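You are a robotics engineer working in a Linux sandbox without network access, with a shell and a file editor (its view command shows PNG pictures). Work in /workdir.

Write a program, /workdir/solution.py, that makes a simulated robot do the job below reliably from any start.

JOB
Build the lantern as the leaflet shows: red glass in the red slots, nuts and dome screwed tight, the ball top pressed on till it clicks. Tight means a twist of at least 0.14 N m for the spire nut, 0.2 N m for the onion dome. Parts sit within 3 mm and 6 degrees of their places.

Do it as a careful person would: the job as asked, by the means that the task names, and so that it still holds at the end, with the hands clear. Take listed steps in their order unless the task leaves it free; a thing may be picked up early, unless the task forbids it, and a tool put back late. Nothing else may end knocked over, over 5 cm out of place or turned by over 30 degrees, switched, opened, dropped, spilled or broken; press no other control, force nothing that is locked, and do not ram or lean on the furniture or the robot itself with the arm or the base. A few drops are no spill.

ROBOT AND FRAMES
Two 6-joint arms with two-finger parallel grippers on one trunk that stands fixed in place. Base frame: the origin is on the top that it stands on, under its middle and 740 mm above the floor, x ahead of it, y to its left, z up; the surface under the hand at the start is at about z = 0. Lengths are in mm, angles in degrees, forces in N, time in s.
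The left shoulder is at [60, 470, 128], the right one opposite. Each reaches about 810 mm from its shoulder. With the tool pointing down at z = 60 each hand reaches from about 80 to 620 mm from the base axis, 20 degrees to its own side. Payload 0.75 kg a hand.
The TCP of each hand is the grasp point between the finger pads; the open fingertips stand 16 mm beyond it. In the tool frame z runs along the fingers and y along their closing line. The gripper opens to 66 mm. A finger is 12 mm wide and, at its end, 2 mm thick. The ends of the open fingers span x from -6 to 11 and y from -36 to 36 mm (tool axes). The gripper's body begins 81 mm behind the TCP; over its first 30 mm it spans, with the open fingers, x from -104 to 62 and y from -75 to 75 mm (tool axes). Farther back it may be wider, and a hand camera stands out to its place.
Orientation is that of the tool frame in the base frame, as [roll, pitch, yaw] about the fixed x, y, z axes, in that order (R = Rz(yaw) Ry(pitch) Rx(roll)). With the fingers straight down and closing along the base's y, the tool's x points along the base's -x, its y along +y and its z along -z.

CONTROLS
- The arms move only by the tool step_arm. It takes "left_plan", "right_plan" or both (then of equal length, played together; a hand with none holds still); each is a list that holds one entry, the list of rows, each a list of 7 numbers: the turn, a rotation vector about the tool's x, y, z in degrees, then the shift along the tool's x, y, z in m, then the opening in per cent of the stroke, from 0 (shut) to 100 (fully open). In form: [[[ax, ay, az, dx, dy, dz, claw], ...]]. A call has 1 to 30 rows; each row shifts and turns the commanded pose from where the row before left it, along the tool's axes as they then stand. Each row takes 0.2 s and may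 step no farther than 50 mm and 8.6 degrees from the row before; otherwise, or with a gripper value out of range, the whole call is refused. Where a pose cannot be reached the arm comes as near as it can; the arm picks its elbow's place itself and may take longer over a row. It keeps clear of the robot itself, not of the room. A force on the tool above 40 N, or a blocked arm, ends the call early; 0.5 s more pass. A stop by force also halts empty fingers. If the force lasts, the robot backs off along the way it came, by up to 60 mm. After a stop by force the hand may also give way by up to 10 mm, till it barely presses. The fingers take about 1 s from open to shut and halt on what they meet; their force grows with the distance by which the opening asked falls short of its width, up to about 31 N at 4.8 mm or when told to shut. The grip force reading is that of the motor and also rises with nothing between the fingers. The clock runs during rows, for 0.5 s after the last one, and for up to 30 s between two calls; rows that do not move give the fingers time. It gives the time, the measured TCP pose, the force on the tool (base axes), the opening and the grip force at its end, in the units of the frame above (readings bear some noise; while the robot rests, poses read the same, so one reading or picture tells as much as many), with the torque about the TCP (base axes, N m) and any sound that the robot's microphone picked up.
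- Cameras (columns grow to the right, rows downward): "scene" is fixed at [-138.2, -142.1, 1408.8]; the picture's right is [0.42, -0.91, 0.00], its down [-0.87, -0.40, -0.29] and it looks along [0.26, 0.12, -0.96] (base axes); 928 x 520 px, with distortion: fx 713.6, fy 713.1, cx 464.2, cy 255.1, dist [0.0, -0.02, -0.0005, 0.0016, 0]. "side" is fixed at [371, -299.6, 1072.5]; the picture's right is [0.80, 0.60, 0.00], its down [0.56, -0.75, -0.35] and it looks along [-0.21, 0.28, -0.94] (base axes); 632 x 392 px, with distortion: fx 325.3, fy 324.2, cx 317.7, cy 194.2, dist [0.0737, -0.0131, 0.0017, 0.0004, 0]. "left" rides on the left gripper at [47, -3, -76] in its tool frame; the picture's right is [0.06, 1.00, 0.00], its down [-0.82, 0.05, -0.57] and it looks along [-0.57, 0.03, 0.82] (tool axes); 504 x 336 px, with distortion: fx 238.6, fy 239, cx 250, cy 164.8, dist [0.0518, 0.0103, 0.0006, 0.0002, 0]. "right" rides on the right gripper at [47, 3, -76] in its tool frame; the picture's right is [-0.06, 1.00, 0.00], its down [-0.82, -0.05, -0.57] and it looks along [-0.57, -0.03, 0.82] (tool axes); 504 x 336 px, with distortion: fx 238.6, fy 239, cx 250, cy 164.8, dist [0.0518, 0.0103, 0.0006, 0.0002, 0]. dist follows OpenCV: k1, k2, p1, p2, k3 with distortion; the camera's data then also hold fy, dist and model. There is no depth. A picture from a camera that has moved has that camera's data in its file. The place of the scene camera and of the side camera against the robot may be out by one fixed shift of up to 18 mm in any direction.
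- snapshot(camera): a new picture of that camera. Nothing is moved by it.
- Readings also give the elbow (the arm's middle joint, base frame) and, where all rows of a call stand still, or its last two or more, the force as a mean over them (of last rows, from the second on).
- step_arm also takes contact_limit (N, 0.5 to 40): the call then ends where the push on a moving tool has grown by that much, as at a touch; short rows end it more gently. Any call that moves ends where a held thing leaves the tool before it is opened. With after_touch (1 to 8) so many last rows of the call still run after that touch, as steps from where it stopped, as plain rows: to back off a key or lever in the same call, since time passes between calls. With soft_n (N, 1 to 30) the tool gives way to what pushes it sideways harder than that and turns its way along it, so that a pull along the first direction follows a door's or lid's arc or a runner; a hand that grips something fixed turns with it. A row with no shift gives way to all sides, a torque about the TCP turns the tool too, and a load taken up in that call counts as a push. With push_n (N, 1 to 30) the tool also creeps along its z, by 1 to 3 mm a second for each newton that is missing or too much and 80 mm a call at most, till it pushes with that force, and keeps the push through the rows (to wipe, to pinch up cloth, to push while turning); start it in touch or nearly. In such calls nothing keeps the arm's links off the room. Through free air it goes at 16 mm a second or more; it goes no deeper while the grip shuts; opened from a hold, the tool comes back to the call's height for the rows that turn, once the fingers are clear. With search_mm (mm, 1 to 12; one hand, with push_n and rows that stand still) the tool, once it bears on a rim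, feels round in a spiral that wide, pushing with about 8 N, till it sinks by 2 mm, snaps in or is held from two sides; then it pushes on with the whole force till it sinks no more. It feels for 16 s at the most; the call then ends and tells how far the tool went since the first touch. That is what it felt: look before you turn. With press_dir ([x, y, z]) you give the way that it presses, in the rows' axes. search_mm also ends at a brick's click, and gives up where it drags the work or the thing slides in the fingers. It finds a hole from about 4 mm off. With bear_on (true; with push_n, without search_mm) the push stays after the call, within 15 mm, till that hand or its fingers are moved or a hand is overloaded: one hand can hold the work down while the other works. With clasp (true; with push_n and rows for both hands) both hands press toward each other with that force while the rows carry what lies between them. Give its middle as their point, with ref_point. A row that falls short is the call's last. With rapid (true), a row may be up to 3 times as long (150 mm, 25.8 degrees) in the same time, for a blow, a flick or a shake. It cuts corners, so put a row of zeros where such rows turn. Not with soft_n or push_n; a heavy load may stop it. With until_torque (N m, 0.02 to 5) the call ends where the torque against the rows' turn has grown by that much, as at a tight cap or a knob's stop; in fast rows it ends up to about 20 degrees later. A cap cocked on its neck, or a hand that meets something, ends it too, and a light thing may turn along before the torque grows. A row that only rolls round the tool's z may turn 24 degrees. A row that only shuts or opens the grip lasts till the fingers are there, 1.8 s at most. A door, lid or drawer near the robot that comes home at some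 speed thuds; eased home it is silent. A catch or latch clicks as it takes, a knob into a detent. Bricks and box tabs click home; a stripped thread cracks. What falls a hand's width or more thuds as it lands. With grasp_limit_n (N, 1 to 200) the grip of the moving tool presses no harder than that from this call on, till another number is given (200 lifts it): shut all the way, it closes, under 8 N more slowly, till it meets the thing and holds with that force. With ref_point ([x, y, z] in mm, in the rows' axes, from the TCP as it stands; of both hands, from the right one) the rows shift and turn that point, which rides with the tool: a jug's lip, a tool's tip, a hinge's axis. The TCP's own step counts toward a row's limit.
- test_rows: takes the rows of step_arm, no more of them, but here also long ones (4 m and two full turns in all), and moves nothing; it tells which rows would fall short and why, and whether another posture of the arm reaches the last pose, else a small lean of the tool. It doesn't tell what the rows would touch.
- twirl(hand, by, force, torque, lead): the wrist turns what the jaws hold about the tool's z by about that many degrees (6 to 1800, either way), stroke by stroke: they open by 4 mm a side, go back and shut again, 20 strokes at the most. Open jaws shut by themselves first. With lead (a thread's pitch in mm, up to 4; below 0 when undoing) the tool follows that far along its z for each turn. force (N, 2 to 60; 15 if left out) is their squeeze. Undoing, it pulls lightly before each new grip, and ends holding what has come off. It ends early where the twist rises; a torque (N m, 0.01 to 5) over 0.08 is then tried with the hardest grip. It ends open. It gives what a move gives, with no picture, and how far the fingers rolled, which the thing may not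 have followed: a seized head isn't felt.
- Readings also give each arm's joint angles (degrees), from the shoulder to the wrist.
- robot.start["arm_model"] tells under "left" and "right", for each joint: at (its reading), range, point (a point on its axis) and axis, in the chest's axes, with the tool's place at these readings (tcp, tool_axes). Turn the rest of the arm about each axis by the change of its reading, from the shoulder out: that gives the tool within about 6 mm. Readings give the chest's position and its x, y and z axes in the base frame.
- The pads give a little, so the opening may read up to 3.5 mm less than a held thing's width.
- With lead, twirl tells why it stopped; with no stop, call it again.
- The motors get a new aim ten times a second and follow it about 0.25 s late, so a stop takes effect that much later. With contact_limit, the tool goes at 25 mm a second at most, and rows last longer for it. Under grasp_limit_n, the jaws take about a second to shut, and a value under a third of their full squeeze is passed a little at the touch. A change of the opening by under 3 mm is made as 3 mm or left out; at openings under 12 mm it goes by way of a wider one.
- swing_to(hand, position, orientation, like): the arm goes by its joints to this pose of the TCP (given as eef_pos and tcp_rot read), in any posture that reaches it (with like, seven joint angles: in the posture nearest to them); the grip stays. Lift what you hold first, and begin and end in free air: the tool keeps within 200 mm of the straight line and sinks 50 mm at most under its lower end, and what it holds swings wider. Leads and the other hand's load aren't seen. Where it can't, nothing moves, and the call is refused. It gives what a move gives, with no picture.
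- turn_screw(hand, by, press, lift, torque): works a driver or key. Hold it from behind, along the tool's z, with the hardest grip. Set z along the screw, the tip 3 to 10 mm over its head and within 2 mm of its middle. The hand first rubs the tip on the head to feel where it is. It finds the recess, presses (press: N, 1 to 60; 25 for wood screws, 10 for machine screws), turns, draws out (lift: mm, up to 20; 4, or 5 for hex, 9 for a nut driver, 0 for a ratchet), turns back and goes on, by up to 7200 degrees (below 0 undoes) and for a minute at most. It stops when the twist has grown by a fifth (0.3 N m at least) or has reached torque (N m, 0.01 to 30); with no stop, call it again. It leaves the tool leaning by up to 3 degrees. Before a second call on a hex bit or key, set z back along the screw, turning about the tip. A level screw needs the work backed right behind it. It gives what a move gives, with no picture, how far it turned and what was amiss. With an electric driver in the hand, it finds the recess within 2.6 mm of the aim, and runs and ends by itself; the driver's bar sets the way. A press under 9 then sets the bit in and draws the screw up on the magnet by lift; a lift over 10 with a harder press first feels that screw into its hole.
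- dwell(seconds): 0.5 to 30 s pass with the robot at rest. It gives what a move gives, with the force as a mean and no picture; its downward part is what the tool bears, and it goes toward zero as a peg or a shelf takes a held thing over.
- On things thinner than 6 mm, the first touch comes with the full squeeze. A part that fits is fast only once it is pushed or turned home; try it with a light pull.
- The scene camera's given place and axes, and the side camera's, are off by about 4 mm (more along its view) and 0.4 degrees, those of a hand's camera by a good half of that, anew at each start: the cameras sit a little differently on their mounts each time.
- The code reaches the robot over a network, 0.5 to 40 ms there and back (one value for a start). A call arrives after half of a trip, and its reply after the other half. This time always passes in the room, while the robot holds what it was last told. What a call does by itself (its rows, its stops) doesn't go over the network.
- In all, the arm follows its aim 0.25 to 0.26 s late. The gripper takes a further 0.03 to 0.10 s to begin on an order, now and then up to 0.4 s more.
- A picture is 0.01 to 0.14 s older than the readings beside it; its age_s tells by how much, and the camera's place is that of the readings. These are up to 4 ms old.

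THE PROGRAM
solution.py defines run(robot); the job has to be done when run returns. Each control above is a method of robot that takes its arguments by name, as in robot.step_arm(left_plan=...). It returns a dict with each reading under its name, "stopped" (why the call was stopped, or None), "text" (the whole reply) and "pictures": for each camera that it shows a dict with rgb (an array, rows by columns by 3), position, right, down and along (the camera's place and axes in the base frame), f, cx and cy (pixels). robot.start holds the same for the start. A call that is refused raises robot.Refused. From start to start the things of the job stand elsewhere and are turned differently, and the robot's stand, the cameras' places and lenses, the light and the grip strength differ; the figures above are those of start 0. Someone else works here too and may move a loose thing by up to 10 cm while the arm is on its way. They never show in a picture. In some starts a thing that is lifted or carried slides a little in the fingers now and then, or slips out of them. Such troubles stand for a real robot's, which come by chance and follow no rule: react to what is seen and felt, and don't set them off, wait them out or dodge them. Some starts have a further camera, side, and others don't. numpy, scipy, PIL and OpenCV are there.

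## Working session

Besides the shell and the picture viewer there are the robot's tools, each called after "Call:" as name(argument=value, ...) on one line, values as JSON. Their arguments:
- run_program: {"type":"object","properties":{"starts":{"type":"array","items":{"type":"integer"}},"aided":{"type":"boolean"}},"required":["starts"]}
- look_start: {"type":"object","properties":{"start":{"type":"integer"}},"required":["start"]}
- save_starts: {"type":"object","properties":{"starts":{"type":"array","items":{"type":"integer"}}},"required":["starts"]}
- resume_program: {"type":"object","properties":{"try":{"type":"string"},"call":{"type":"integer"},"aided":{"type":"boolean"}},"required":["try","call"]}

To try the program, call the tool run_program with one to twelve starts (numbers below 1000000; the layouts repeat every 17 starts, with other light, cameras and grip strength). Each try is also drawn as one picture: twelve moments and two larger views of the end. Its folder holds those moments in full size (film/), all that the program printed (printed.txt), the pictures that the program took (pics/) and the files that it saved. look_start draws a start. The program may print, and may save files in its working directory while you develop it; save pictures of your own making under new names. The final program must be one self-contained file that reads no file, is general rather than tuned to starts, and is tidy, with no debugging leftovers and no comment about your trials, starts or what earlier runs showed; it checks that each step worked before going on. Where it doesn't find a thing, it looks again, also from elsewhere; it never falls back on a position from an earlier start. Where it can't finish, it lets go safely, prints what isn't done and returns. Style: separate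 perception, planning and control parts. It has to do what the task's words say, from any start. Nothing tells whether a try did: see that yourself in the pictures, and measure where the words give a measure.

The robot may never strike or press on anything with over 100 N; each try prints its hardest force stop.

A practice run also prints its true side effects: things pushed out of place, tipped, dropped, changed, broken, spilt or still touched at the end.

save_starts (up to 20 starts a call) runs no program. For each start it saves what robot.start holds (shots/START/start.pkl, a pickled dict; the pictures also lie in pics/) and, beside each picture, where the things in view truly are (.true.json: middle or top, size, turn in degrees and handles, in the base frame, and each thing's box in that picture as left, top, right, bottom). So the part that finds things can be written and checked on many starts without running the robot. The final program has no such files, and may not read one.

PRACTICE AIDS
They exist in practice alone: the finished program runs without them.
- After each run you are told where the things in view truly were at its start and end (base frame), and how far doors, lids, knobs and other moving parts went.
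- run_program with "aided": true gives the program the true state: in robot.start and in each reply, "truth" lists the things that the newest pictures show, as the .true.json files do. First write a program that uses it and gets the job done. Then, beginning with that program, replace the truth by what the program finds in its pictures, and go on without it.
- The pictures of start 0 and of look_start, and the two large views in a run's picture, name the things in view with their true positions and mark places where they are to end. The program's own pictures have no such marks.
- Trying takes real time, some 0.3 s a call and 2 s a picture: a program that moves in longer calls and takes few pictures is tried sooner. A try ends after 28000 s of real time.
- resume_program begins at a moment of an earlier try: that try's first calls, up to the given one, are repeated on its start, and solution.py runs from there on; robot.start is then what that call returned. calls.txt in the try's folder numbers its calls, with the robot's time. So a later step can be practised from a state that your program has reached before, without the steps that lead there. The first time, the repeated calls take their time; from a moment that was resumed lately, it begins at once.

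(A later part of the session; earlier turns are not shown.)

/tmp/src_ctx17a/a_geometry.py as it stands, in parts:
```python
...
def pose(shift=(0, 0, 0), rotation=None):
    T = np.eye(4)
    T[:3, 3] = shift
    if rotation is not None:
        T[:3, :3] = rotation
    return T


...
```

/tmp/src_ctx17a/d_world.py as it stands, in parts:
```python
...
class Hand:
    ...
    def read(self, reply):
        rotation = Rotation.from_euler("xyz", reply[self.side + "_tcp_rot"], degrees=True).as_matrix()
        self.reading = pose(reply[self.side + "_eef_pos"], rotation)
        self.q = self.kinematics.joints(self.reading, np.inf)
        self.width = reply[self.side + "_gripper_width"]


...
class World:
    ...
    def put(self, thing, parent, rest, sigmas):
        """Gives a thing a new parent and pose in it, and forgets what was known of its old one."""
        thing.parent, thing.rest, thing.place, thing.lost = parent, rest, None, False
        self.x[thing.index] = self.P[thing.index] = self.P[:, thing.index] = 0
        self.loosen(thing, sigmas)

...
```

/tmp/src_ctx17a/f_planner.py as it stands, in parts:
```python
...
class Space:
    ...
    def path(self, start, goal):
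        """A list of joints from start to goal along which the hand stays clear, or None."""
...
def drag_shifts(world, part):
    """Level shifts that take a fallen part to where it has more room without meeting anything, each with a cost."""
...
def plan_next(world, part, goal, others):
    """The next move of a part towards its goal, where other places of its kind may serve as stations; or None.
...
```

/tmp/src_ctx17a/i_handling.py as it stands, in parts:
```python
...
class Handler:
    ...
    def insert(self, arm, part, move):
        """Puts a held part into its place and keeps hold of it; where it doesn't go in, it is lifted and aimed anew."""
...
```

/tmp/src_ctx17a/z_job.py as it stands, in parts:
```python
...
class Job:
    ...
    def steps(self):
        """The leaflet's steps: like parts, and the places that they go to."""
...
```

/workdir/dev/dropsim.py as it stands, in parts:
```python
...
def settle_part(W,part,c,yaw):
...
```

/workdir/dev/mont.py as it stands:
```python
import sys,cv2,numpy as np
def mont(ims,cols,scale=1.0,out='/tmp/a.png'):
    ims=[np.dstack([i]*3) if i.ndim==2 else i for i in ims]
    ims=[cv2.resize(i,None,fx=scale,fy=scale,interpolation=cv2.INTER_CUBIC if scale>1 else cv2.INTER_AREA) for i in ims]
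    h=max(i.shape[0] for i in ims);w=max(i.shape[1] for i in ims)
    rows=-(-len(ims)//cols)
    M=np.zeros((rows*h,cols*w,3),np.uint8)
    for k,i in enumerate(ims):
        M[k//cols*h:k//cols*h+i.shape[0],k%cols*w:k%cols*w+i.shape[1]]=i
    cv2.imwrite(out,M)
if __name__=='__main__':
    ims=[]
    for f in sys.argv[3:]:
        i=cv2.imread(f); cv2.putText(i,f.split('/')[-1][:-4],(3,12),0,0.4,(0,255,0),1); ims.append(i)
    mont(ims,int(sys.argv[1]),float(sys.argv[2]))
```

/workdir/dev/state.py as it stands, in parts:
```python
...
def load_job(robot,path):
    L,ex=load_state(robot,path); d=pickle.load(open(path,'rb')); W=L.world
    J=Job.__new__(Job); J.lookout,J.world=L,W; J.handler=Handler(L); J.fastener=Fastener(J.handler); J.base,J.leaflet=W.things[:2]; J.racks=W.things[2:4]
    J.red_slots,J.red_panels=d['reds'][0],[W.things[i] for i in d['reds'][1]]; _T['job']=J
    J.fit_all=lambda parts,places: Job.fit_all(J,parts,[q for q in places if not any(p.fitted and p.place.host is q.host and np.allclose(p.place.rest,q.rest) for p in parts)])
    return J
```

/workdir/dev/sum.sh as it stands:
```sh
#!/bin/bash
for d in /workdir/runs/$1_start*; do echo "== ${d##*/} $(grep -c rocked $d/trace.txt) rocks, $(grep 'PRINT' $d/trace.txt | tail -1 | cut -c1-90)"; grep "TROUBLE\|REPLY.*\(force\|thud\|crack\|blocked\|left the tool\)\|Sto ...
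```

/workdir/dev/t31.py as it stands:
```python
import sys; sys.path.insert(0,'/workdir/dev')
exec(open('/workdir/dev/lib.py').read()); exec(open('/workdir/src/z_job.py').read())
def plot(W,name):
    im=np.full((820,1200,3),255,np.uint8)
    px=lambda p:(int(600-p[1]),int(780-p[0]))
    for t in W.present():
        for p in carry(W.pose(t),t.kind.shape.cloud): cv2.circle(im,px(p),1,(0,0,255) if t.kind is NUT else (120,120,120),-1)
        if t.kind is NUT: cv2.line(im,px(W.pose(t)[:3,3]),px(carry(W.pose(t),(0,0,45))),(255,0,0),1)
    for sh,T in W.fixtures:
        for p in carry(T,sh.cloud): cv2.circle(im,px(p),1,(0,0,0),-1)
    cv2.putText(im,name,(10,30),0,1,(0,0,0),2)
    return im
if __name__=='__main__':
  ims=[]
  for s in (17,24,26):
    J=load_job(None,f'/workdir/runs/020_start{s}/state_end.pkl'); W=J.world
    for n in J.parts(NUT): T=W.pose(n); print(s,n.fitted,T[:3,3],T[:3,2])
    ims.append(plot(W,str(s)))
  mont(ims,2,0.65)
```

```bash
cd /workdir; bash dev/sum.sh 047; grep -n "HUNTED\|DONE\|move " runs/047_start127/trace.txt | cut -c1-230 | head -60; ls runs/047_start127/*.pkl; cat dev/plansim.py
```

```text
== 047_start127 0 rocks, [1169 1394s] PRINT The lantern is built.
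[182 284s] REPLY step_arm stopped in row 4 (left hand): the held thing left the tool
[183 285s] TROUBLE the column is not in the left hand [241.28 170.81 103.69] ['take', 'check_width'] 
[427 562s] TROUBLE the panel is not where it was put [249.66   4.59  64.89] ['check_placed'] 
[622 793s] REPLY step_arm stopped in row 3 (right hand): the held thing left the tool
[623 793s] REPLY swing_to stopped (right hand): the held thing left the tool
[623 793s] TROUBLE the roof is not in the right hand [ 298.28 -429.13   45.19] ['take', 'check_width'] 
97:[98 184s] move socket right 5.05 tilt 10.00 grip 23 30.60 6 direct True [258.59 -49.64  16.44]
118:[118 210s] DONE 1 socket [258.82 -50.01  31.24] 
120:[118 210s] move candle right 2.98 tilt 0.00 grip 38 22 7 direct True [258.47 -49.71  28.32]
141:[138 233s] DONE 2 candle [258.66 -50.18  54.96] 
143:[138 233s] move column right 3.73 tilt 28.00 grip 91 16 7 direct True [299.42 -96.75  16.28]
181:[172 270s] DONE 3 column [299.7  -96.57  63.6 ] 
183:[172 270s] move column left 4.13 tilt 28.00 grip 91 16 7 direct True [ 238.23 -108.82   16.44]
203:[193 300s] move column left 4.17 tilt 28.00 grip 91 16 7 direct True [ 238.21 -108.81   16.47]
239:[225 335s] DONE 4 column [ 238.45 -108.76   63.91] 
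241:[225 335s] move column left 3.56 tilt 20.00 grip 91 16 7 direct True [319.23 -37.61  16.44]
268:[250 365s] DONE 5 column [318.83 -38.27  63.73] 
270:[250 365s] move column left 3.61 tilt 20.00 grip 91 16 7 direct True [197.1  -62.22  16.49]
303:[280 397s] DONE 6 column [197.01 -61.73  64.64] 
305:[280 397s] move column left 3.01 tilt 10.00 grip 91 16 7 direct True [278.07   9.06  16.43]
338:[310 430s] DONE 7 column [277.65   8.9   63.63] 
340:[310 430s] move column left 2.90 tilt 0.00 grip 91 16 7 direct True [217.1   -3.14  16.5 ]
368:[335 458s] DONE 8 column [217.59  -3.65  65.01] 
370:[335 458s] move panel left 5.33 tilt 28.00 grip 83 2.40 9 direct True [309.32 -67.18  16.53]
409:[368 496s] DONE 9 panel [311.05 -67.21  63.95] 
411:[368 496s] move panel left 4.01 tilt 20.00 grip 83 2.40 9 direct True [218.05 -85.57  16.54]
445:[398 534s] DONE 10 panel [219.08 -86.71  63.32] 
447:[398 534s] move panel left 2.95 tilt 0.00 grip 83 2.40 9 direct True [247.99   2.79  16.46]
487:[432 569s] DONE 11 panel [246.33   2.23  62.98] 
489:[432 569s] move panel left 6.29 tilt 0.00 grip 83 2.40 9 direct False [207.4  -32.86  16.54]
524:[462 599s] move panel right 3.50 tilt 0.00 grip 83 2.40 9 direct True [ 269.23 -103.21   16.56]
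556:[490 635s] DONE 12 panel [ 268.27 -103.14   64.22] 
558:[490 635s] move panel left 3.30 tilt 0.00 grip 83 2.40 9 direct True [298.71 -14.78  16.52]
590:[518 666s] DONE 13 panel [300.33 -12.84  63.52] 
592:[518 666s] move panel left 3.05 tilt 0.00 grip 83 2.40 9 direct True [207.09 -33.22  16.62]
624:[545 694s] DONE 14 panel [208.49 -32.36  63.76] 
626:[545 694s] move nut right 8.04 tilt 42.00 grip 8 19 5 direct False [ 290.   -200.      0.33]
645:[566 727s] move nut right 7.32 tilt 52.00 grip 8 19 5 direct False [ 365.   -290.      1.98]
667:[589 752s] move nut right 7.66 tilt 52.00 grip 8 19 5 direct False [ 410.   -110.      1.98]
690:[613 781s] move roof right 2.91 tilt 0.00 grip 13 56.40 7 direct True [258.61 -50.41 112.61]
721:[631 804s] move roof right 3.01 tilt 0.00 grip 13 56.40 7 direct True [258.75 -50.31 112.6 ]
742:[651 828s] DONE 15 roof [259.09 -50.45 126.53] 
744:[651 828s] move nut right 4.28 tilt 0.00 grip 8 19 5 direct True [278.55   8.78 116.53]
832:[763 957s] DONE 16 nut [278.3    9.39 128.82] 
834:[763 957s] move nut right 4.70 tilt 0.00 grip 8 19 5 direct True [300.2  -95.73 116.6 ]
921:[874 1086s] DONE 17 nut [299.59 -95.79 128.67] 
923:[874 1086s] move nut right 3.87 tilt 0.00 grip 8 19 5 direct True [198.4  -61.87 116.67]
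1002:[983 1211s] DONE 18 nut [197.37 -61.61 129.39] 
1004:[983 1211s] move dome right 2.99 tilt 0.00 grip 12 59 8 direct True [258.98 -49.81 133.9 ]
1051:[1071 1293s] DONE 19 dome [259.11 -50.06 162.3 ] 
1053:[1071 1293s] move ball right 2.67 tilt 0.00 grip 12 20 7 direct True [259.11 -49.93 182.3 ]
1183:[1168 1391s] DONE 20 ball [259.86 -49.78 193.11] 
runs/047_start127/log.pkl
runs/047_start127/state_done1.pkl
runs/047_start127/state_done10.pkl
runs/047_start127/state_done11.pkl
runs/047_start127/state_done12.pkl
runs/047_start127/state_done13.pkl
runs/047_start127/state_done14.pkl
runs/047_start127/state_done15.pkl
runs/047_start127/state_done16.pkl
runs/047_start127/state_done17.pkl
runs/047_start127/state_done18.pkl
runs/047_start127/state_done19.pkl
runs/047_start127/state_done2.pkl
runs/047_start127/state_done20.pkl
runs/047_start127/state_done3.pkl
runs/047_start127/state_done4.pkl
runs/047_start127/state_done5.pkl
runs/047_start127/state_done6.pkl
runs/047_start127/state_done7.pkl
runs/047_start127/state_done8.pkl
runs/047_start127/state_done9.pkl
runs/047_start127/state_end.pkl
runs/047_start127/state_found.pkl
runs/047_start127/state_trouble183.pkl
runs/047_start127/state_trouble427.pkl
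runs/047_start127/state_trouble623.pkl
runs/047_start127/views.pkl
"""Plan-only simulation of the whole job from found states; optionally with loose things shifted at random."""
import sys; sys.path.insert(0,'/workdir/dev')
exec(open('/workdir/dev/t31.py').read().split("if __name__")[0])
def trace(*a): pass
def trace_done(*a): pass
def trace_trouble(*a): pass
class Sim(Job):
    drop=0; rng=np.random.default_rng(0)
    def fall(self,part):
        W=self.world; rng=self.rng; T0=W.pose(part)
        cl=cKDTree(np.vstack([carry(W.pose(o),o.kind.shape.cloud) for o in W.present([part])]+[carry(T,s.cloud) for s,T in W.fixtures]))
        for _ in range(200):
            c=T0[:3,3]*(1,1,0)+polar(rng.uniform(40,130),rng.uniform(0,360))
            T=planar(*c[:2],rng.uniform(0,360),8 if part.kind is COLUMN else 1.2)@turn(1,90)@turn(2,0 if part.kind is COLUMN else 90)@pose(-part.kind.shape.centre)
            if cl.query(carry(T,part.kind.shape.cloud))[0].min()>9: W.put(part,None,T,np.zeros(6)); return
    def carry_out(self,part,move,goal):
        W=self.world
        if part.kind.is_long and part.parent in self.racks and self.rng.random()<self.drop: self.fall(part); return
        if move.place.holder:
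            for h in W.hands.values(): h.q=PARKED.copy()
            move.hand.q=move.place.holder.q; move.hand.width=move.grip.width; W.put(part,move.hand,inverse(W.pose(move.hand))@move.seat,np.zeros(6)); part.place=move.place
            self.log.append((part.kind.name+' fetch',move.hand.side[0],round(float(move.cost),1),move.hand.q.round(),move.grip.height)); return
        self.handler.note_placed(part,move); part.fitted=move.place is goal
        if move.place.stop: part.rest=move.place.rest
        for h in W.hands.values(): h.q=PARKED.copy()
        move.hand.q=move.hand.kinematics.joints(lifted(W.pose(move.place.host)@move.seat@move.hold,20))
        if move.hand.q is None: move.hand.q=PARKED.copy()
        self.log.append((part.kind.name,move.hand.side[0],round(float(move.cost),1),int(round(np.arctan2(np.hypot(*move.hold[:2,2]),-move.hold[2,2])/RAD)),part.fitted))
def shake(W,rng,kinds):
    for t in W.things:
        if t.kind in kinds and t.parent is None:
            cl=cKDTree(np.vstack([carry(W.pose(o),o.kind.shape.cloud) for o in W.present([t,*W.children(t)])]+[carry(T,s.cloud) for s,T in W.fixtures])[:,:2])
            T0=W.pose(t); c=carry(T0,t.kind.shape.centre)*(1,1,0)
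            for _ in range(100):
                T=pose(c+polar(rng.uniform(30,100),rng.uniform(0,360)))@turn(2,rng.uniform(-180,180) if t.kind.shape.radius<80 else rng.uniform(-25,25))@pose(-c)@T0
                p=carry(T,t.kind.shape.cloud)
                if cl.query(p[:,:2])[0].min()>20 and 100<p[:,0].mean()<560 and abs(p[:,1].mean())<480: W.put(t,None,T,np.zeros(6)); break
def sim(run,seed=0,only=None):
    J=load_job(None,f'/workdir/runs/{run}/state_found.pkl'); J.__class__=Sim; J.log=[]; J.drop=float(os.environ.get('DROP',0)); W=J.world
    if seed: shake(W,np.random.default_rng(seed),(NUT,BALL,DOME,SOCKET,CANDLE,ROOF))
    t=time.time()
    try: J.build(); r='ok'
    except DeadEnd as e: r='DEAD '+str(e); cv2.imwrite(f'/tmp/dead_{run}_{seed}.png',plot(W,run)); os.chdir('/tmp'); save_state(J.lookout,f'dead_{run}_{seed}')
    from collections import Counter
    print(run,seed,r,dict(Counter(l[0] for l in J.log)),'max',max(l[2] for l in J.log),f'{time.time()-t:.0f}s',[l[1:4] for l in J.log if l[0]=='nut'],[l[1:] for l in J.log if 'fetch' in l[0]],flush=True)
if __name__=='__main__':
    for a in sys.argv[2:]:
        for seed in eval(sys.argv[1]): sim(a,seed)
```

```bash
cd /workdir && export OMP_NUM_THREADS=1 OPENBLAS_NUM_THREADS=1 && sed -n 1,40p dev/t31.py | cut -c1-220; cat src/b_parts.py | sed -n 1,260p
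```

```text
import sys; sys.path.insert(0,'/workdir/dev')
exec(open('/workdir/dev/lib.py').read()); exec(open('/workdir/src/z_job.py').read())
def plot(W,name):
    im=np.full((820,1200,3),255,np.uint8)
    px=lambda p:(int(600-p[1]),int(780-p[0]))
    for t in W.present():
        for p in carry(W.pose(t),t.kind.shape.cloud): cv2.circle(im,px(p),1,(0,0,255) if t.kind is NUT else (120,120,120),-1)
        if t.kind is NUT: cv2.line(im,px(W.pose(t)[:3,3]),px(carry(W.pose(t),(0,0,45))),(255,0,0),1)
    for sh,T in W.fixtures:
        for p in carry(T,sh.cloud): cv2.circle(im,px(p),1,(0,0,0),-1)
    cv2.putText(im,name,(10,30),0,1,(0,0,0),2)
    return im
if __name__=='__main__':
  ims=[]
  for s in (17,24,26):
    J=load_job(None,f'/workdir/runs/020_start{s}/state_end.pkl'); W=J.world
    for n in J.parts(NUT): T=W.pose(n); print(s,n.fitted,T[:3,3],T[:3,2])
    ims.append(plot(W,str(s)))
  mont(ims,2,0.65)

# ======================================================================================
# The kit and the gripper
# ======================================================================================

PLATE_TOP, SLOT_TOP, COLUMN_TOP, ROOF_TOP = 16.0, 26.0, 112.0, 116.0
LONG_ROD, SHORT_ROD = 125.6, 91.4
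DRUM_TOP, DOME_SEAT, NECK_TOP = 20.4, 23.0, 29.4
SHOULDER, SPIKE_TOP = 47.8, 55.6
ROD_CIRCLE = 62.25
SLOT_CIRCLE = ROD_CIRCLE * np.cos(30 * RAD)
RACK_TOP, RACK_PITCH, PEG = 12.0, 50.0, 20.0
FULL_OPENING, FINGERTIP, PAD_MIDDLE = 66.0, 16.0, 3.0
OVER_SHORT_PARTS, OVER_LONG_PARTS = 62.0, 115.0


class Grip:
    """A way to take a part.

    height: where the pads cross its axis. width: its width there. beyond: how far the fingertips go past that point.
    yaws: the turns about its axis at which it can be taken. play: how much wider the fingers open for it.
    centred: whether it has to lie on the tool's axis, to be screwed, rather than in the middle of the pads.
    aside: how far beside its axis a flat part is taken.
    """

    def __init__(self, height, width, beyond, yaws=range(0, 360, 15), play=22.0, centred=False, aside=0.0):
        self.height, self.width, self.beyond, self.yaws, self.centred, self.aside = height, width, beyond, yaws, centred, aside
        self.opening, self.release = min(width + play, FULL_OPENING), min(width + 12, FULL_OPENING)

    def pose(self, yaw=0.0, tilt=0.0):
        """The tool in the frame of the part; it tilts about the fingers' closing line."""
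        middle = 0 if self.centred and tilt == 0 else PAD_MIDDLE
        return (planar(0, 0, yaw, self.height) @ pose((self.aside, 0, 0)) @ turn(1, 180 - tilt)
                @ pose((-middle, 0, self.beyond - FINGERTIP)))


class Kind:
    """A kind of thing.

    period: the turn about its axis after which it looks the same; 0 for a round thing.
    lying: the ways in which it can lie, as pairs of its middle's height and its axis's angle from upright.
    spare_grips: grips at its top for where the usual one has no room.
    low_grips: for a long part, the grips that leave its top free for the other hand.
    """

    def __init__(self, name, solids, period=0, grip=None, lying=(), spare_grips=(), low_grips=()):
        self.name, self.shape, self.period, self.grip, self.lying = name, Shape(solids), period, grip, lying
        self.spare_grips, self.low_grips, self.is_long = spare_grips, low_grips, bool(low_grips)


def end_for_end(kind):
    return pose(2 * kind.shape.centre) @ turn(0, 180)


def rod_place(k, z=0.0):
    """The place of a rod on the base; the even ones are long."""
    return turn(2, 60 * k) @ pose((ROD_CIRCLE, 0, z))


def slot_place(k):
    return turn(2, 60 * k + 30) @ planar(SLOT_CIRCLE, 0, 90, PLATE_TOP)


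def rack_place(k, yaw=0.0):
    return planar(RACK_PITCH * (k - 2.5), 0, yaw, RACK_TOP)


def slot_walls(T, gap):
    return [box((-20, 20), (side * gap, side * 4), (0, SLOT_TOP - PLATE_TOP), 0.6).moved(T) for side in (-1, 1)]


def base_solids():
    solids = [hexagon(85.6, (0, 8.5)), hexagon(80, (8.5, PLATE_TOP)),
              Lathe([(0, 16), (4.3, 16), (4.3, 21), (0, 21)], weight=0.2)]
    for k in range(6):
        top = SHORT_ROD if k % 2 else LONG_ROD
        solids.append(Lathe([(0, 16), (2.65, 16), (2.65, top - 0.7), (2, top), (0, top)]).moved(rod_place(k)))
        solids += slot_walls(slot_place(k), 2.4)
    return solids


def column_solid():
    half = [(3.1, 10), (3.1, 1.5), (4.4, 0), (8, 0), (8, 7.5), (6.2, 11.5), (6.2, 37.5), (8, 45)]
    return Lathe(half + [(r, COLUMN_TOP - PLATE_TOP - z) for r, z in half[::-1]])


def roof_solids():
    holes = [Lathe([(3.51, 3.99), (3.51, 4), (3.5, 4), (3.5, 0)]).moved(rod_place(k)) for k in (0, 2, 4)]
    return [hexagon(80.2, (0, 4)), Lathe([(0, 4), (27.8, 4), (27.8, DRUM_TOP), (0, DRUM_TOP)]),
            Lathe([(25.3, DRUM_TOP), (25.3, NECK_TOP), (0, NECK_TOP)], weight=0),
            Lathe([(23.11, NECK_TOP - 0.01), (23.11, NECK_TOP), (23.1, NECK_TOP), (23.1, 0)])] + holes


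BASE = Kind("base", base_solids(), 120)
LEAFLET = Kind("leaflet", [Block([(x, y, z) for x, z in ((-85, 0), (85, 0), (70, 270)) for y in (-210, 210)]),
                           box((-85, 110), (-212, 212), (0, 4))], 360)
COLUMN_RACK = Kind("column rack", [box((-150, 150), (-24.8, 24.8), (0, RACK_TOP))]
                   + [Lathe([(0, 0), (2.4, 0), (2.4, PEG), (0, PEG)], weight=0).moved(rack_place(k)) for k in range(6)], 180)
PANEL_RACK = Kind("panel rack", [box((-150, 150), (-35, 35), (0, RACK_TOP))]
                  + [wall for k in range(6) for wall in slot_walls(rack_place(k, 60), 2.9)], 180)
SOCKET = Kind("socket", [Lathe([(0, 0), (18, 0), (18, 2.8), (15.4, 7.6), (15.4, 27.5), (12.4, 27.5), (12.4, 12)])],
              grip=Grip(23, 30.6, 6), lying=[(16.8, 96)])
CANDLE = Kind("candle", [Lathe([(0, 0), (10.9, 0), (10.9, 46), (4.3, 50), (0, 50)])], grip=Grip(38, 22, 7),
              lying=[(10.9, 90)])
COLUMN = Kind("column", [column_solid()], grip=Grip(91, 16, 7), lying=[(8, 90)], spare_grips=[Grip(91, 16, 7, play=10)],
              low_grips=[Grip(height, 12.6, 6, play=play) for play in (20, 10) for height in (30, 19)])
PANEL = Kind("panel", [Block([(side * x, y, z) for side in (-1, 1) for y in (-1.2, 1.2)
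                              for x, z in ((20.3, 0), (22.3, 2), (22.3, 92), (20.3, 94))])], 180, Grip(83, 2.4, 9, (0, 180)),
             lying=[(1.2, 90)], spare_grips=[Grip(83, 2.4, 9, (0, 180), 14, aside=aside) for aside in (0, -11, 11, -17, 17)],
             low_grips=[Grip(40, 2.4, -8, (0, 180))] + [Grip(height, 44.6, 5, (90, 270), play)
                                                        for play in (18, 8) for height in (44, 28, 12)])
ROOF = Kind("roof", roof_solids(), 120, Grip(13, 56.4, 7))
NUT = Kind("nut", [Lathe([(0, 0), (9.5, 0), (9.5, 12), (4.3, 15.6), (5.8, 17.6), (6.55, 20.4), (5.7, 23.3), (0.5, 27),
                          (0, 27)])], grip=Grip(8, 19, 5, centred=True), lying=[(9.5, 90), (8.7, 108)])
DOME = Kind("dome", [Lathe([(0, 0), (29.3, 0), (29.3, 8.6), (29.9, 14), (28.7, 20.1), (25.1, 27), (17.3, 34), (10.1, 40.8),
                            (7, SHOULDER), (2.1, SHOULDER), (2.1, SPIKE_TOP), (0, SPIKE_TOP)])],
            grip=Grip(12, 59, 8, centred=True), lying=[(19.1, 129)])
BALL = Kind("ball", [Lathe([(0, 0), (6.8, 0)] + [(10 * np.cos(a * RAD), 12 + 10 * np.sin(a * RAD))
                                                 for a in range(-45, 91, 15)])], grip=Grip(12, 20, 7), lying=[(9.7, 73)])


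BLADE = np.array([(x, y, FINGERTIP) for x in (-2, 8) for y in (0, 2)] + [(x, y, -50) for x in (-23, 20) for y in (3, 36)])


def finger_solids(side):
    """One finger with the gripper shut, in the tool frame."""
    return [Block(BLADE * (1, side, 1)), box((-23, 32), (2 * side, 30 * side), (-81, -52), 0)]


FINGERS = {side: Shape(finger_solids(side)) for side in (-1, 1)}
HAND_BODY = Shape([box((-25, 35), (-75, 75), (-111, -81)), box((30, 63), (-22, 22), (-111, -70)),
                   box((-109, -25), (-23, 23), (-130, -94)), box((-40, 45), (-38, 38), (-220, -104))])
POLE = Shape([Lathe([(0, 0), (56, 0), (56, 50), (45, 70), (45, 600), (0, 600)])])
ARM_FOOT = Shape([Lathe([(0, 0), (108, 0), (108, 22), (70, 24), (70, 170), (0, 170)])])
```

```bash
cd /workdir && cat src/i_handling.py; ls runs/046_start127/pics | tail -30
```

```text
# ======================================================================================
# Skills: handling
# ======================================================================================

class Missing(Failure):
    """A thing is not where it was believed to be."""

    def __init__(self, thing, where):
        super().__init__(f"the {thing.kind.name} is not {where}")
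        self.thing = thing


class Handler:
    """Takes parts and fits them, checking each stage."""

    def __init__(self, lookout):
        self.lookout, self.world = lookout, lookout.world
        self.watcher, self.watched_from, self.stuck = None, [], []

    def arm_of(self, hand):
        return next(arm for arm in self.lookout.arms if arm.hand is hand)

    def observe_host(self, view, host, without=()):
        """Measures the rack or the lantern that a part stands on or is to go on; tells how well it matches."""
        root = root_of(host)
        if root is None:
            return 0.0
        moves = [level_spread(self.world.pose(root), shift, yaw, 0, 0) for shift, yaw in ((0.15, 0.08), (3, 3))]
        tops = [t for t in self.world.present(without) if t.kind in (ROOF, DOME) and root in lineage(t)]
        for top in tops:
            self.world.loosen(top, (0.1, 0.1, 0, 0, 0, 0.05))
        match = max(self.lookout.observe(view, thing, *moves, mover=root) for thing in [root, *tops])
        if root.kind is BASE and match < 0.35 and any(self.world.shows(view, t) for t in [root, *tops]):
            raise Missing(root, "where it was")
        return match

    def observe_loose(self, view, part):
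        """Measures a part that is about to be taken; tells how well its host matches."""
        match, T = self.observe_host(view, part.parent), self.world.pose(part)
        spreads = [level_spread(T, 0.7, 0.1 if isinstance(part.parent, Thing) else 1.0, 0.1, 0.3)]
        if not isinstance(part.parent, Thing):
            spreads.append(level_spread(T, 5, 5, 3, 3) if part.parent else level_spread(T, 5, 12, 0.1, 0.3))
        if not self.lookout.observe(view, part, *spreads):
            raise Missing(part, "where it was")
        return match

    @staticmethod
    def grip_spread(part, sigmas):
        """The covariance of a held part that may shift and turn about the grip, with sigmas in the tool's axes.

        The pads leave a flat part less freedom than a round one, and the roof can turn between them.
        """
        freedom = {PANEL: (1, 1, 1, 0.3, 0.6, 1), ROOF: (1, 1, 1, 1, 1, 6)}.get(part.kind, 1)
        about = adjoint(pose((0, 0, part.grip.height), part.rest[:3, :3].T))
        return about @ np.diag(np.square(np.multiply(sigmas, freedom))) @ about.T

    def attach(self, part, hand):
        """Notes a part as held: the fingers have centred it and lined it up."""
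        T = self.world.relative(part, hand)
        grip_point, z, y = carry(T, (0, 0, part.grip.height)), unit(T[:3, 2] * (1, 0, 1)), np.array([0, 1.0, 0])
        lined_up = pose(grip_point * (1, 0, 1), np.array([np.cross(y, z), y, z]).T)
        yaw = heading(T[:3, 0] @ lined_up[:3, :3])
        T = lined_up @ planar(0, 0, yaw - wrap(yaw, 90) * (part.kind is PANEL), -part.grip.height)
        self.world.put(part, hand, T, np.zeros(6))
        self.world.loosen(part, self.grip_spread(part, (0.7, 0.3, 0.7, 0.5, 1.0, 0.3)))

    @staticmethod
    def holds(arm, grip):
        return arm.opening == 0 and max(grip.width - 4, 0.3) < arm.hand.width < grip.width + min(3, 0.25 * grip.width)

    def check_width(self, arm, part):
        if not self.holds(arm, part.grip):
            raise Missing(part, f"in the {arm.side} hand")

    def take(self, arm, part, move):
        """Takes a part from where it rests, or from the other hand."""
        way = part.place.way(self.world) if part.place else [-35 * DOWN]
        pad = carry(inverse(move.hold), (0, 0, move.grip.height))
        arm.sounds = ""
        arm.hand.failed_grasps.append(self.world.pose(part) @ move.hold)
        arm.travel(lifted(self.world.pose(part) @ move.hold, HOVER), move.grip.opening)
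        self.observe_loose(arm.view(), part)
        arm.settle(self.world.pose(part) @ move.hold, pad, (18, 8))
        host_match = self.observe_loose(arm.view(), part)
        if not arm.settle(self.world.pose(part) @ move.hold, pad, (4, 0.5), (1.0, 1.2, 2.0)):
            raise Failure(f"the {arm.side} hand doesn't get down to the {part.kind.name}")
        for depth in (1, 2, 3) if carry(self.world.pose(part), (0, 0, move.grip.height))[2] < 4 else ():
            if arm.support < 10:
                arm.lower(lifted(self.world.pose(part) @ move.hold, -depth), pad)
        arm.grip(0)
        trace("gripped", part.kind.name, arm.hand.width, arm.reply[arm.side + "_grip_force"], arm.reply[arm.side + "_force"])
        if not self.holds(arm, move.grip):
            raise Missing(part, f"between the {arm.side} fingers")
        arm.hand.failed_grasps.pop()
        giver, source, old_grip, part.grip = part.parent, part.place, part.grip, move.grip
        self.attach(part, arm.hand)
        if isinstance(giver, Hand):
            self.withdraw(self.arm_of(giver), old_grip)
            self.lookout.use(arm)
        else:
            arm.shift(way)
        trace("lifted", arm.hand.width, self.world.pose(part)[:3, 3])
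        self.check_width(arm, part)
        if isinstance(giver, Thing) and giver.kind in (COLUMN_RACK, PANEL_RACK):
            self.check_rack_stays(arm, part, source, host_match)

    def check_rack_stays(self, arm, part, source, match):
        """Puts a part back if its rack, which matched this well, has come up with it."""
        view, rack = arm.view(), source.host
        fit = self.world.fit(view, rack, level_spread(self.world.pose(rack), 2, 1.5, 0, 0))
        trace("rack after lift", match, fit and fit.match, fit and fit.count)
        if fit and fit.count > 80 and fit.match < 0.6 * match and self.stuck.count(part) < 3:
            self.stuck.append(part)
            arm.shift([(source.pose(self.world) - self.world.pose(part))[:3, 3]], 30)
            self.world.put(part, rack, source.rest, seat_play(part.kind))
            part.place = source
            raise Failure(f"the {rack.kind.name} has come up with the {part.kind.name}")

    def drag(self, arm, part, move):
        """Drags a fallen part along under the fingertips, and looks where it has got to."""
        arm.travel(lifted(self.world.pose(part) @ move.hold, HOVER), move.opening)
        self.observe_loose(arm.view(), part)
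        arm.settle(self.world.pose(part) @ move.hold, np.array([0, 0, FINGERTIP]), (18, 8, 4, 1.5))
        arm.push(4, move.shift)
        arm.rise(HOVER)
        self.world.put(part, None, move.seat, np.zeros(6))
        self.lookout.find([self.world.lose(part)])

    def offer(self, arm, part, move):
        """Holds a part upright in the air, for the other hand to take."""
        arm.travel(move.seat @ move.hold)
        self.check_width(arm, part)
        self.lookout.observe(arm.view(), part, *self.slides(part))
        trace("offered", self.world.pose(part)[:3, 3], self.world.pose(part)[:3, 2], arm.hand.q)
        part.place = move.place

    @staticmethod
    def withdraw(arm, grip):
        arm.release(grip)
        arm.shift([-HOVER * arm.tool[:3, 2]])

    def slides(self, part):
        """The covariances of a small and of a big slide of a held part; a column may also hang askew."""
        askew = [(2, 1, 2, 2, 3, 0.3)] if part.kind is COLUMN else []
        return [self.grip_spread(part, s) for s in [(0.4, 0.05, 0.7, 0.1, 1.2, 0.08), (2.5, 0.1, 4, 0.3, 6, 0.4), *askew]]

    def check_held(self, arm, part, host):
        """Measures how a part sits in the fingers, and the host that it is to go on."""
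        self.check_width(arm, part)
        slides = self.slides(part)[:None if host else 1]
        if self.watcher:
            view, afresh = self.watcher.view(), self.grip_spread(part, (0.4, 0.4, 0.4, 0.8, 0.8, 0))
            self.observe_host(view, host)
            if self.lookout.observe(view, part, *[slide + afresh for slide in slides]):
                slides = []
        view = arm.view()
        self.observe_host(view, host)
        self.lookout.observe(view, part, *slides)
        trace("held", arm.hand.width, self.world.x[part.index])

    def watch(self, arm, place):
        """Has the other arm watch a part's entry, from a new side and across the way that the part can swing."""
        point, swing = carry(place.pose(self.world), (0, 0, place.entry + 8)), unit(np.cross(arm.tool[:3, 1], DOWN))
        unlike = [point + swing - DOWN, point - swing - DOWN, *self.watched_from]
        self.watcher = self.lookout.post_watcher(arm, point, place.entry + 25, unlike)
        if self.watcher:
            self.watched_from.append(self.world.pose(self.watcher.hand.camera)[:3, 3])
        trace("watcher", self.watcher and self.watched_from[-1] - point, swing)

    def tool_for(self, arm, part, move, shift=(0, 0, 0)):
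        """The tool pose that puts a held part on its seat, and the part's foot in the tool frame."""
        held = self.world.relative(part, arm.hand)
        return pose(shift) @ self.world.pose(move.place.host) @ move.seat @ inverse(held), held[:3, 3]

    def height_over(self, part, move):
        return (self.world.pose(part) - self.world.pose(move.place.host) @ move.seat)[2, 3]

    def align(self, arm, part, move, shift=(0, 0, 0)):
        """Holds a part just over the height where it starts to enter its place."""
        entry = move.place.entry
        arm.settle(*self.tool_for(arm, part, move, shift), [entry + 12])
        self.check_held(arm, part, move.place.host)
        arm.settle(*self.tool_for(arm, part, move, shift), (entry + 8.5, entry + 5.5, entry + 3),
                   (0.6, 2.5, 0.4 if part.kind is ROOF else 1.5))

    def sink(self, arm, part, move, height, shift=(0, 0, 0), speed=20.0):
        """Commands a held part down to a height over its seat and tells which it has reached."""
        T, foot = self.tool_for(arm, part, move, shift)
        arm.lower(lifted(T, height), foot, speed)
        self.check_width(arm, part)
        trace("sink", height, "reached", self.height_over(part, move), arm.error(lifted(T, height), foot), arm.reply[arm.side + "_force"])
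        return self.height_over(part, move)

    def bring(self, arm, part, move):
        """Carries a held part to its place and stops over it."""
        way, space = move.place.way(self.world), Space(self.world, arm.hand, arm.hand.width)
        hovers = [self.tool_for(arm, part, move, way[-1] + depth * DOWN)[0] for depth in (0, 6, 12)]
        arm.travel(next((T for T in hovers if space.joints(T) is not None), hovers[0]), still=0)
        if len(way) > 1:
            arm.settle(*self.tool_for(arm, part, move, way[1]), (8, 4))
            self.check_held(arm, part, move.place.host)
            arm.settle(*self.tool_for(arm, part, move, way[1]), [2])

    def enter(self, arm, part, move, shift):
        """Lowers a held part onto its place; tells whether it went in rather than coming down on a rim."""
        entry, stop = move.place.entry, move.place.stop
        self.align(arm, part, move, shift)
        inside = max(entry - 4, 0.55 * entry + 0.45 * stop)
        height = self.sink(arm, part, move, entry - 6, shift)
        if inside < height < (entry - 1.5 if part.kind.is_long else np.inf):
            height = self.sink(arm, part, move, entry - 10, shift)
        return height < inside

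    def slide_home(self, arm, part, move):
        """Lowers a guided part to its stop, rocking it where it binds; tells whether it got there.

        Parts that fit loosely settle the last bit by their weight.
        """
        stop, loose = move.place.stop, part.kind in (SOCKET, CANDLE, COLUMN, PANEL)
        slack = 0.4 * min(move.place.entry, 40) if loose else 1.5
        heights = np.arange(move.place.entry - 26, 4, -18)
        for radius in (1.5, 3.0):
            heights = heights[heights < self.height_over(part, move)]
            T, _ = self.tool_for(arm, part, move)
            if not len(heights) or arm.settle(T, np.zeros(3), heights):
                self.sink(arm, part, move, stop - (2 if part.kind.is_long else 4))
            if self.height_over(part, move) < stop + slack:
                return True
            middle = arm.command
            arm.play([pose(polar(radius, 60 * k)) @ middle for k in range(7)] + [middle])
            trace("rocked", radius, self.height_over(part, move))
        self.check_held(arm, part, move.place.host)
        return self.height_over(part, move) < stop + slack + 1

    def insert(self, arm, part, move):
        """Puts a held part into its place and keeps hold of it; where it doesn't go in, it is lifted and aimed anew."""
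        place, self.watcher, self.watched_from = move.place, None, []
        self.bring(arm, part, move)
        if place.host is None:
            self.align(arm, part, move)
            self.sink(arm, part, move, -2)
            return
        foot_unseen = abs(self.world.relative(part, arm.hand)[0, 3]) > 36
        for k, radius in enumerate((0, 0, 1.2, 1.2, 0, 1.8, 1.8, 2.4, 2.4)):
            if k % 3 == 1 or (k == 0 and foot_unseen):
                self.watch(arm, place)
            across = (-1) ** k * place.pose(self.world)[:3, 1] if part.kind is PANEL else polar(1, 137.5 * k)
            if self.enter(arm, part, move, radius * across) and self.slide_home(arm, part, move):
                if part.kind is PANEL:
                    self.observe_host(arm.view(), place.host)
                    trace("across", (inverse(place.pose(self.world)) @ self.world.pose(part))[:3, 3])
                if not is_astray(self.world, part, place):
                    return
            arm.rise(place.entry + 14 - self.height_over(part, move))
        raise Failure(f"the {part.kind.name} doesn't go into its place")

    def note_placed(self, part, move):
        place, rest = move.place, move.place.rest
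        if is_upright(rest):
            rest = planar(*rest[:2, 3], heading(move.seat[:, 0]), rest[2, 3] + place.stop)
        self.world.put(part, place.host, rest, seat_play(part.kind) if place.host else level_spread(rest, 2.5, 8))
        part.place = place

    def let_go(self, arm, part):
        arm.release(part.grip)
        arm.rise(HOVER)

    def set_down(self, arm, part):
        """Rests a held part on a free spot of the table and lets go of it."""
        T = plan_set_down(self.world, part, arm.hand)
        arm.travel(lifted(T, HOVER))
        arm.settle(T, np.zeros(3), (18, 8, 3, 0))
        self.world.put(part, None, self.world.pose(part), (2, 2, 2, 2, 2, 2))
        self.let_go(arm, part)

    def check_placed(self, arm, part):
        """Looks at a part that has been let go; at a panel from aside, where it shows whether its foot is in the slot."""
        if part.place.aside.any():
            arm.shift([3.5 * self.world.pose(part.parent)[:3, :3] @ part.place.aside])
        view = arm.view()
        self.observe_host(view, part.parent, [part])
        match = self.lookout.observe(view, part, np.zeros((6, 6)), *strays(part))
        if not match or (part.kind is PANEL and (match < 0.5 or is_astray(self.world, part, part.place))):
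            raise Missing(part, "where it was put")
        if part.kind is BALL:
            self.lookout.find([self.world.lose(part)])
        trace("placed", part.kind.name, self.world.x[part.index])
416_left.json
416_left.png
421_left.json
421_left.png
423_left.json
423_left.png
426_left.json
426_left.png
431_left.json
431_left.png
437_left.json
437_left.png
439_left.json
439_left.png
441_left.json
441_left.png
444_left.json
444_left.png
446_left.json
446_left.png
448_left.json
448_left.png
450_left.json
450_left.png
452_left.json
452_left.png
454_left.json
454_left.png
456_left.json
456_left.png
```

```bash
cd /workdir && export OMP_NUM_THREADS=1 OPENBLAS_NUM_THREADS=1 && python3 dev/mont.py 3 1 $(ls runs/046_start127/pics/*_left.png | tail -9) && cp /tmp/a.png /tmp/last127.png && cat > dev/t78.py <<'E'
import sys; sys.path.insert(0,'/workdir/dev')
exec(open('/workdir/dev/dropsim.py').read().split("if __name__")[0])
print=_p
np.set_printoptions(linewidth=200,suppress=True,precision=2)
def setup(c,yaw):
    J=load_job(None,'/workdir/runs/047_start127/state_done10.pkl'); W=J.world
    part=[p for p in J.red_panels if not p.fitted][0]
    z,T=settle_part(W,part,np.array([*c,0.]),yaw)
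    W.put(part,None,T,np.zeros(6)); part.place=None
    st=J.steps(); goal=[q for q in st[3][1] if not any(p.fitted and np.allclose(p.place.rest,q.rest) for p in st[3][0])][0]
    return J,W,part,goal,z,T
if __name__=='__main__':
    J,W,part,goal,z,T=setup((307.5,192),93)
    print(z,T,W.pose(J.racks[1]),W.pose(J.racks[0]))
    t=time.time(); m=plan_next(W,part,goal,[]); print(m and type(m),time.time()-t)
    print([ (round(c,1),s) for c,s in drag_shifts(W,part)][:20])
    cv2.imwrite('/tmp/a.png',plot(W,'127'))
E
python3 dev/t78.py
```

```text
Traceback (most recent call last):
  File "/workdir/dev/t78.py", line 2, in <module>
    exec(open('/workdir/dev/dropsim.py').read().split("if __name__")[0])
    ~~~~^^^^^^^^^^^^^^^^^^^^^^^^^^^^^^^^^^^^^^^^^^^^^^^^^^^^^^^^^^^^^^^^
  File "<string>", line 3
    exec(open('/workdir/dev/plansim.py').read().split("
                                                      ^
SyntaxError: unterminated string literal (detected at line 3)
```

View /tmp/last127.png

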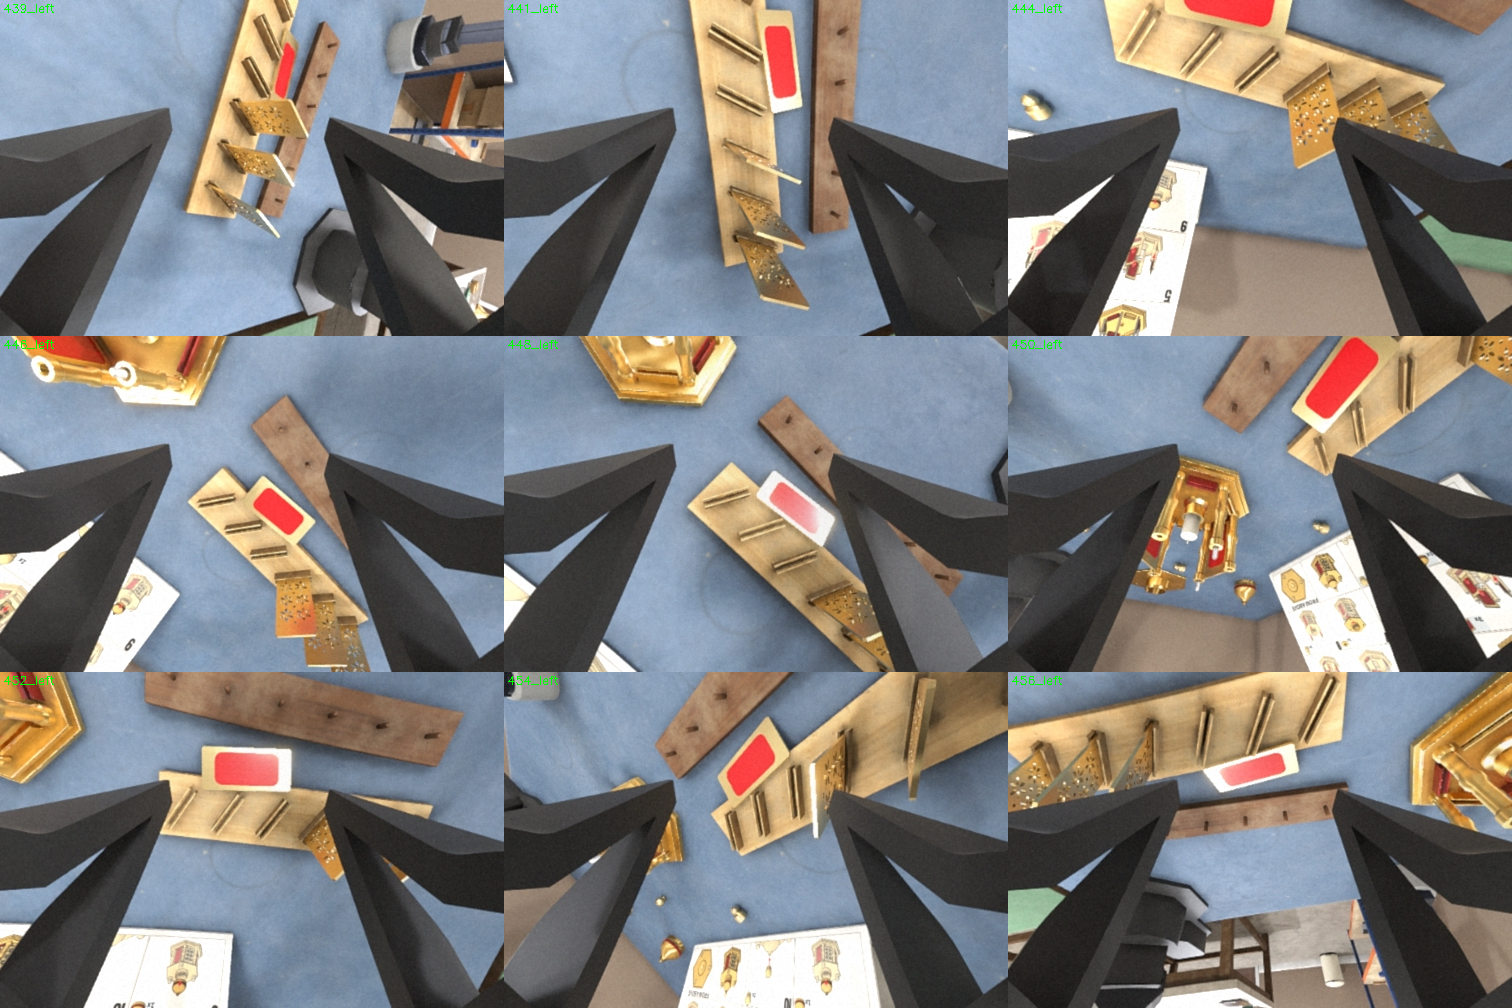

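```bash
cd /workdir && export OMP_NUM_THREADS=1 OPENBLAS_NUM_THREADS=1 && sed -i "s|read().split(\"if __name__\")\[0\])|read().rsplit(\"if __name__\",1)[0])|" dev/t78.py && python3 dev/t78.py
```

```text
Traceback (most recent call last):
  File "/workdir/dev/t78.py", line 2, in <module>
    exec(open('/workdir/dev/dropsim.py').read().rsplit("if __name__",1)[0])
    ~~~~^^^^^^^^^^^^^^^^^^^^^^^^^^^^^^^^^^^^^^^^^^^^^^^^^^^^^^^^^^^^^^^^^^^
  File "<string>", line 3, in <module>
  File "<string>", line 3
    exec(open('/workdir/dev/t31.py').read().split("
                                                  ^
SyntaxError: unterminated string literal (detected at line 3)
```

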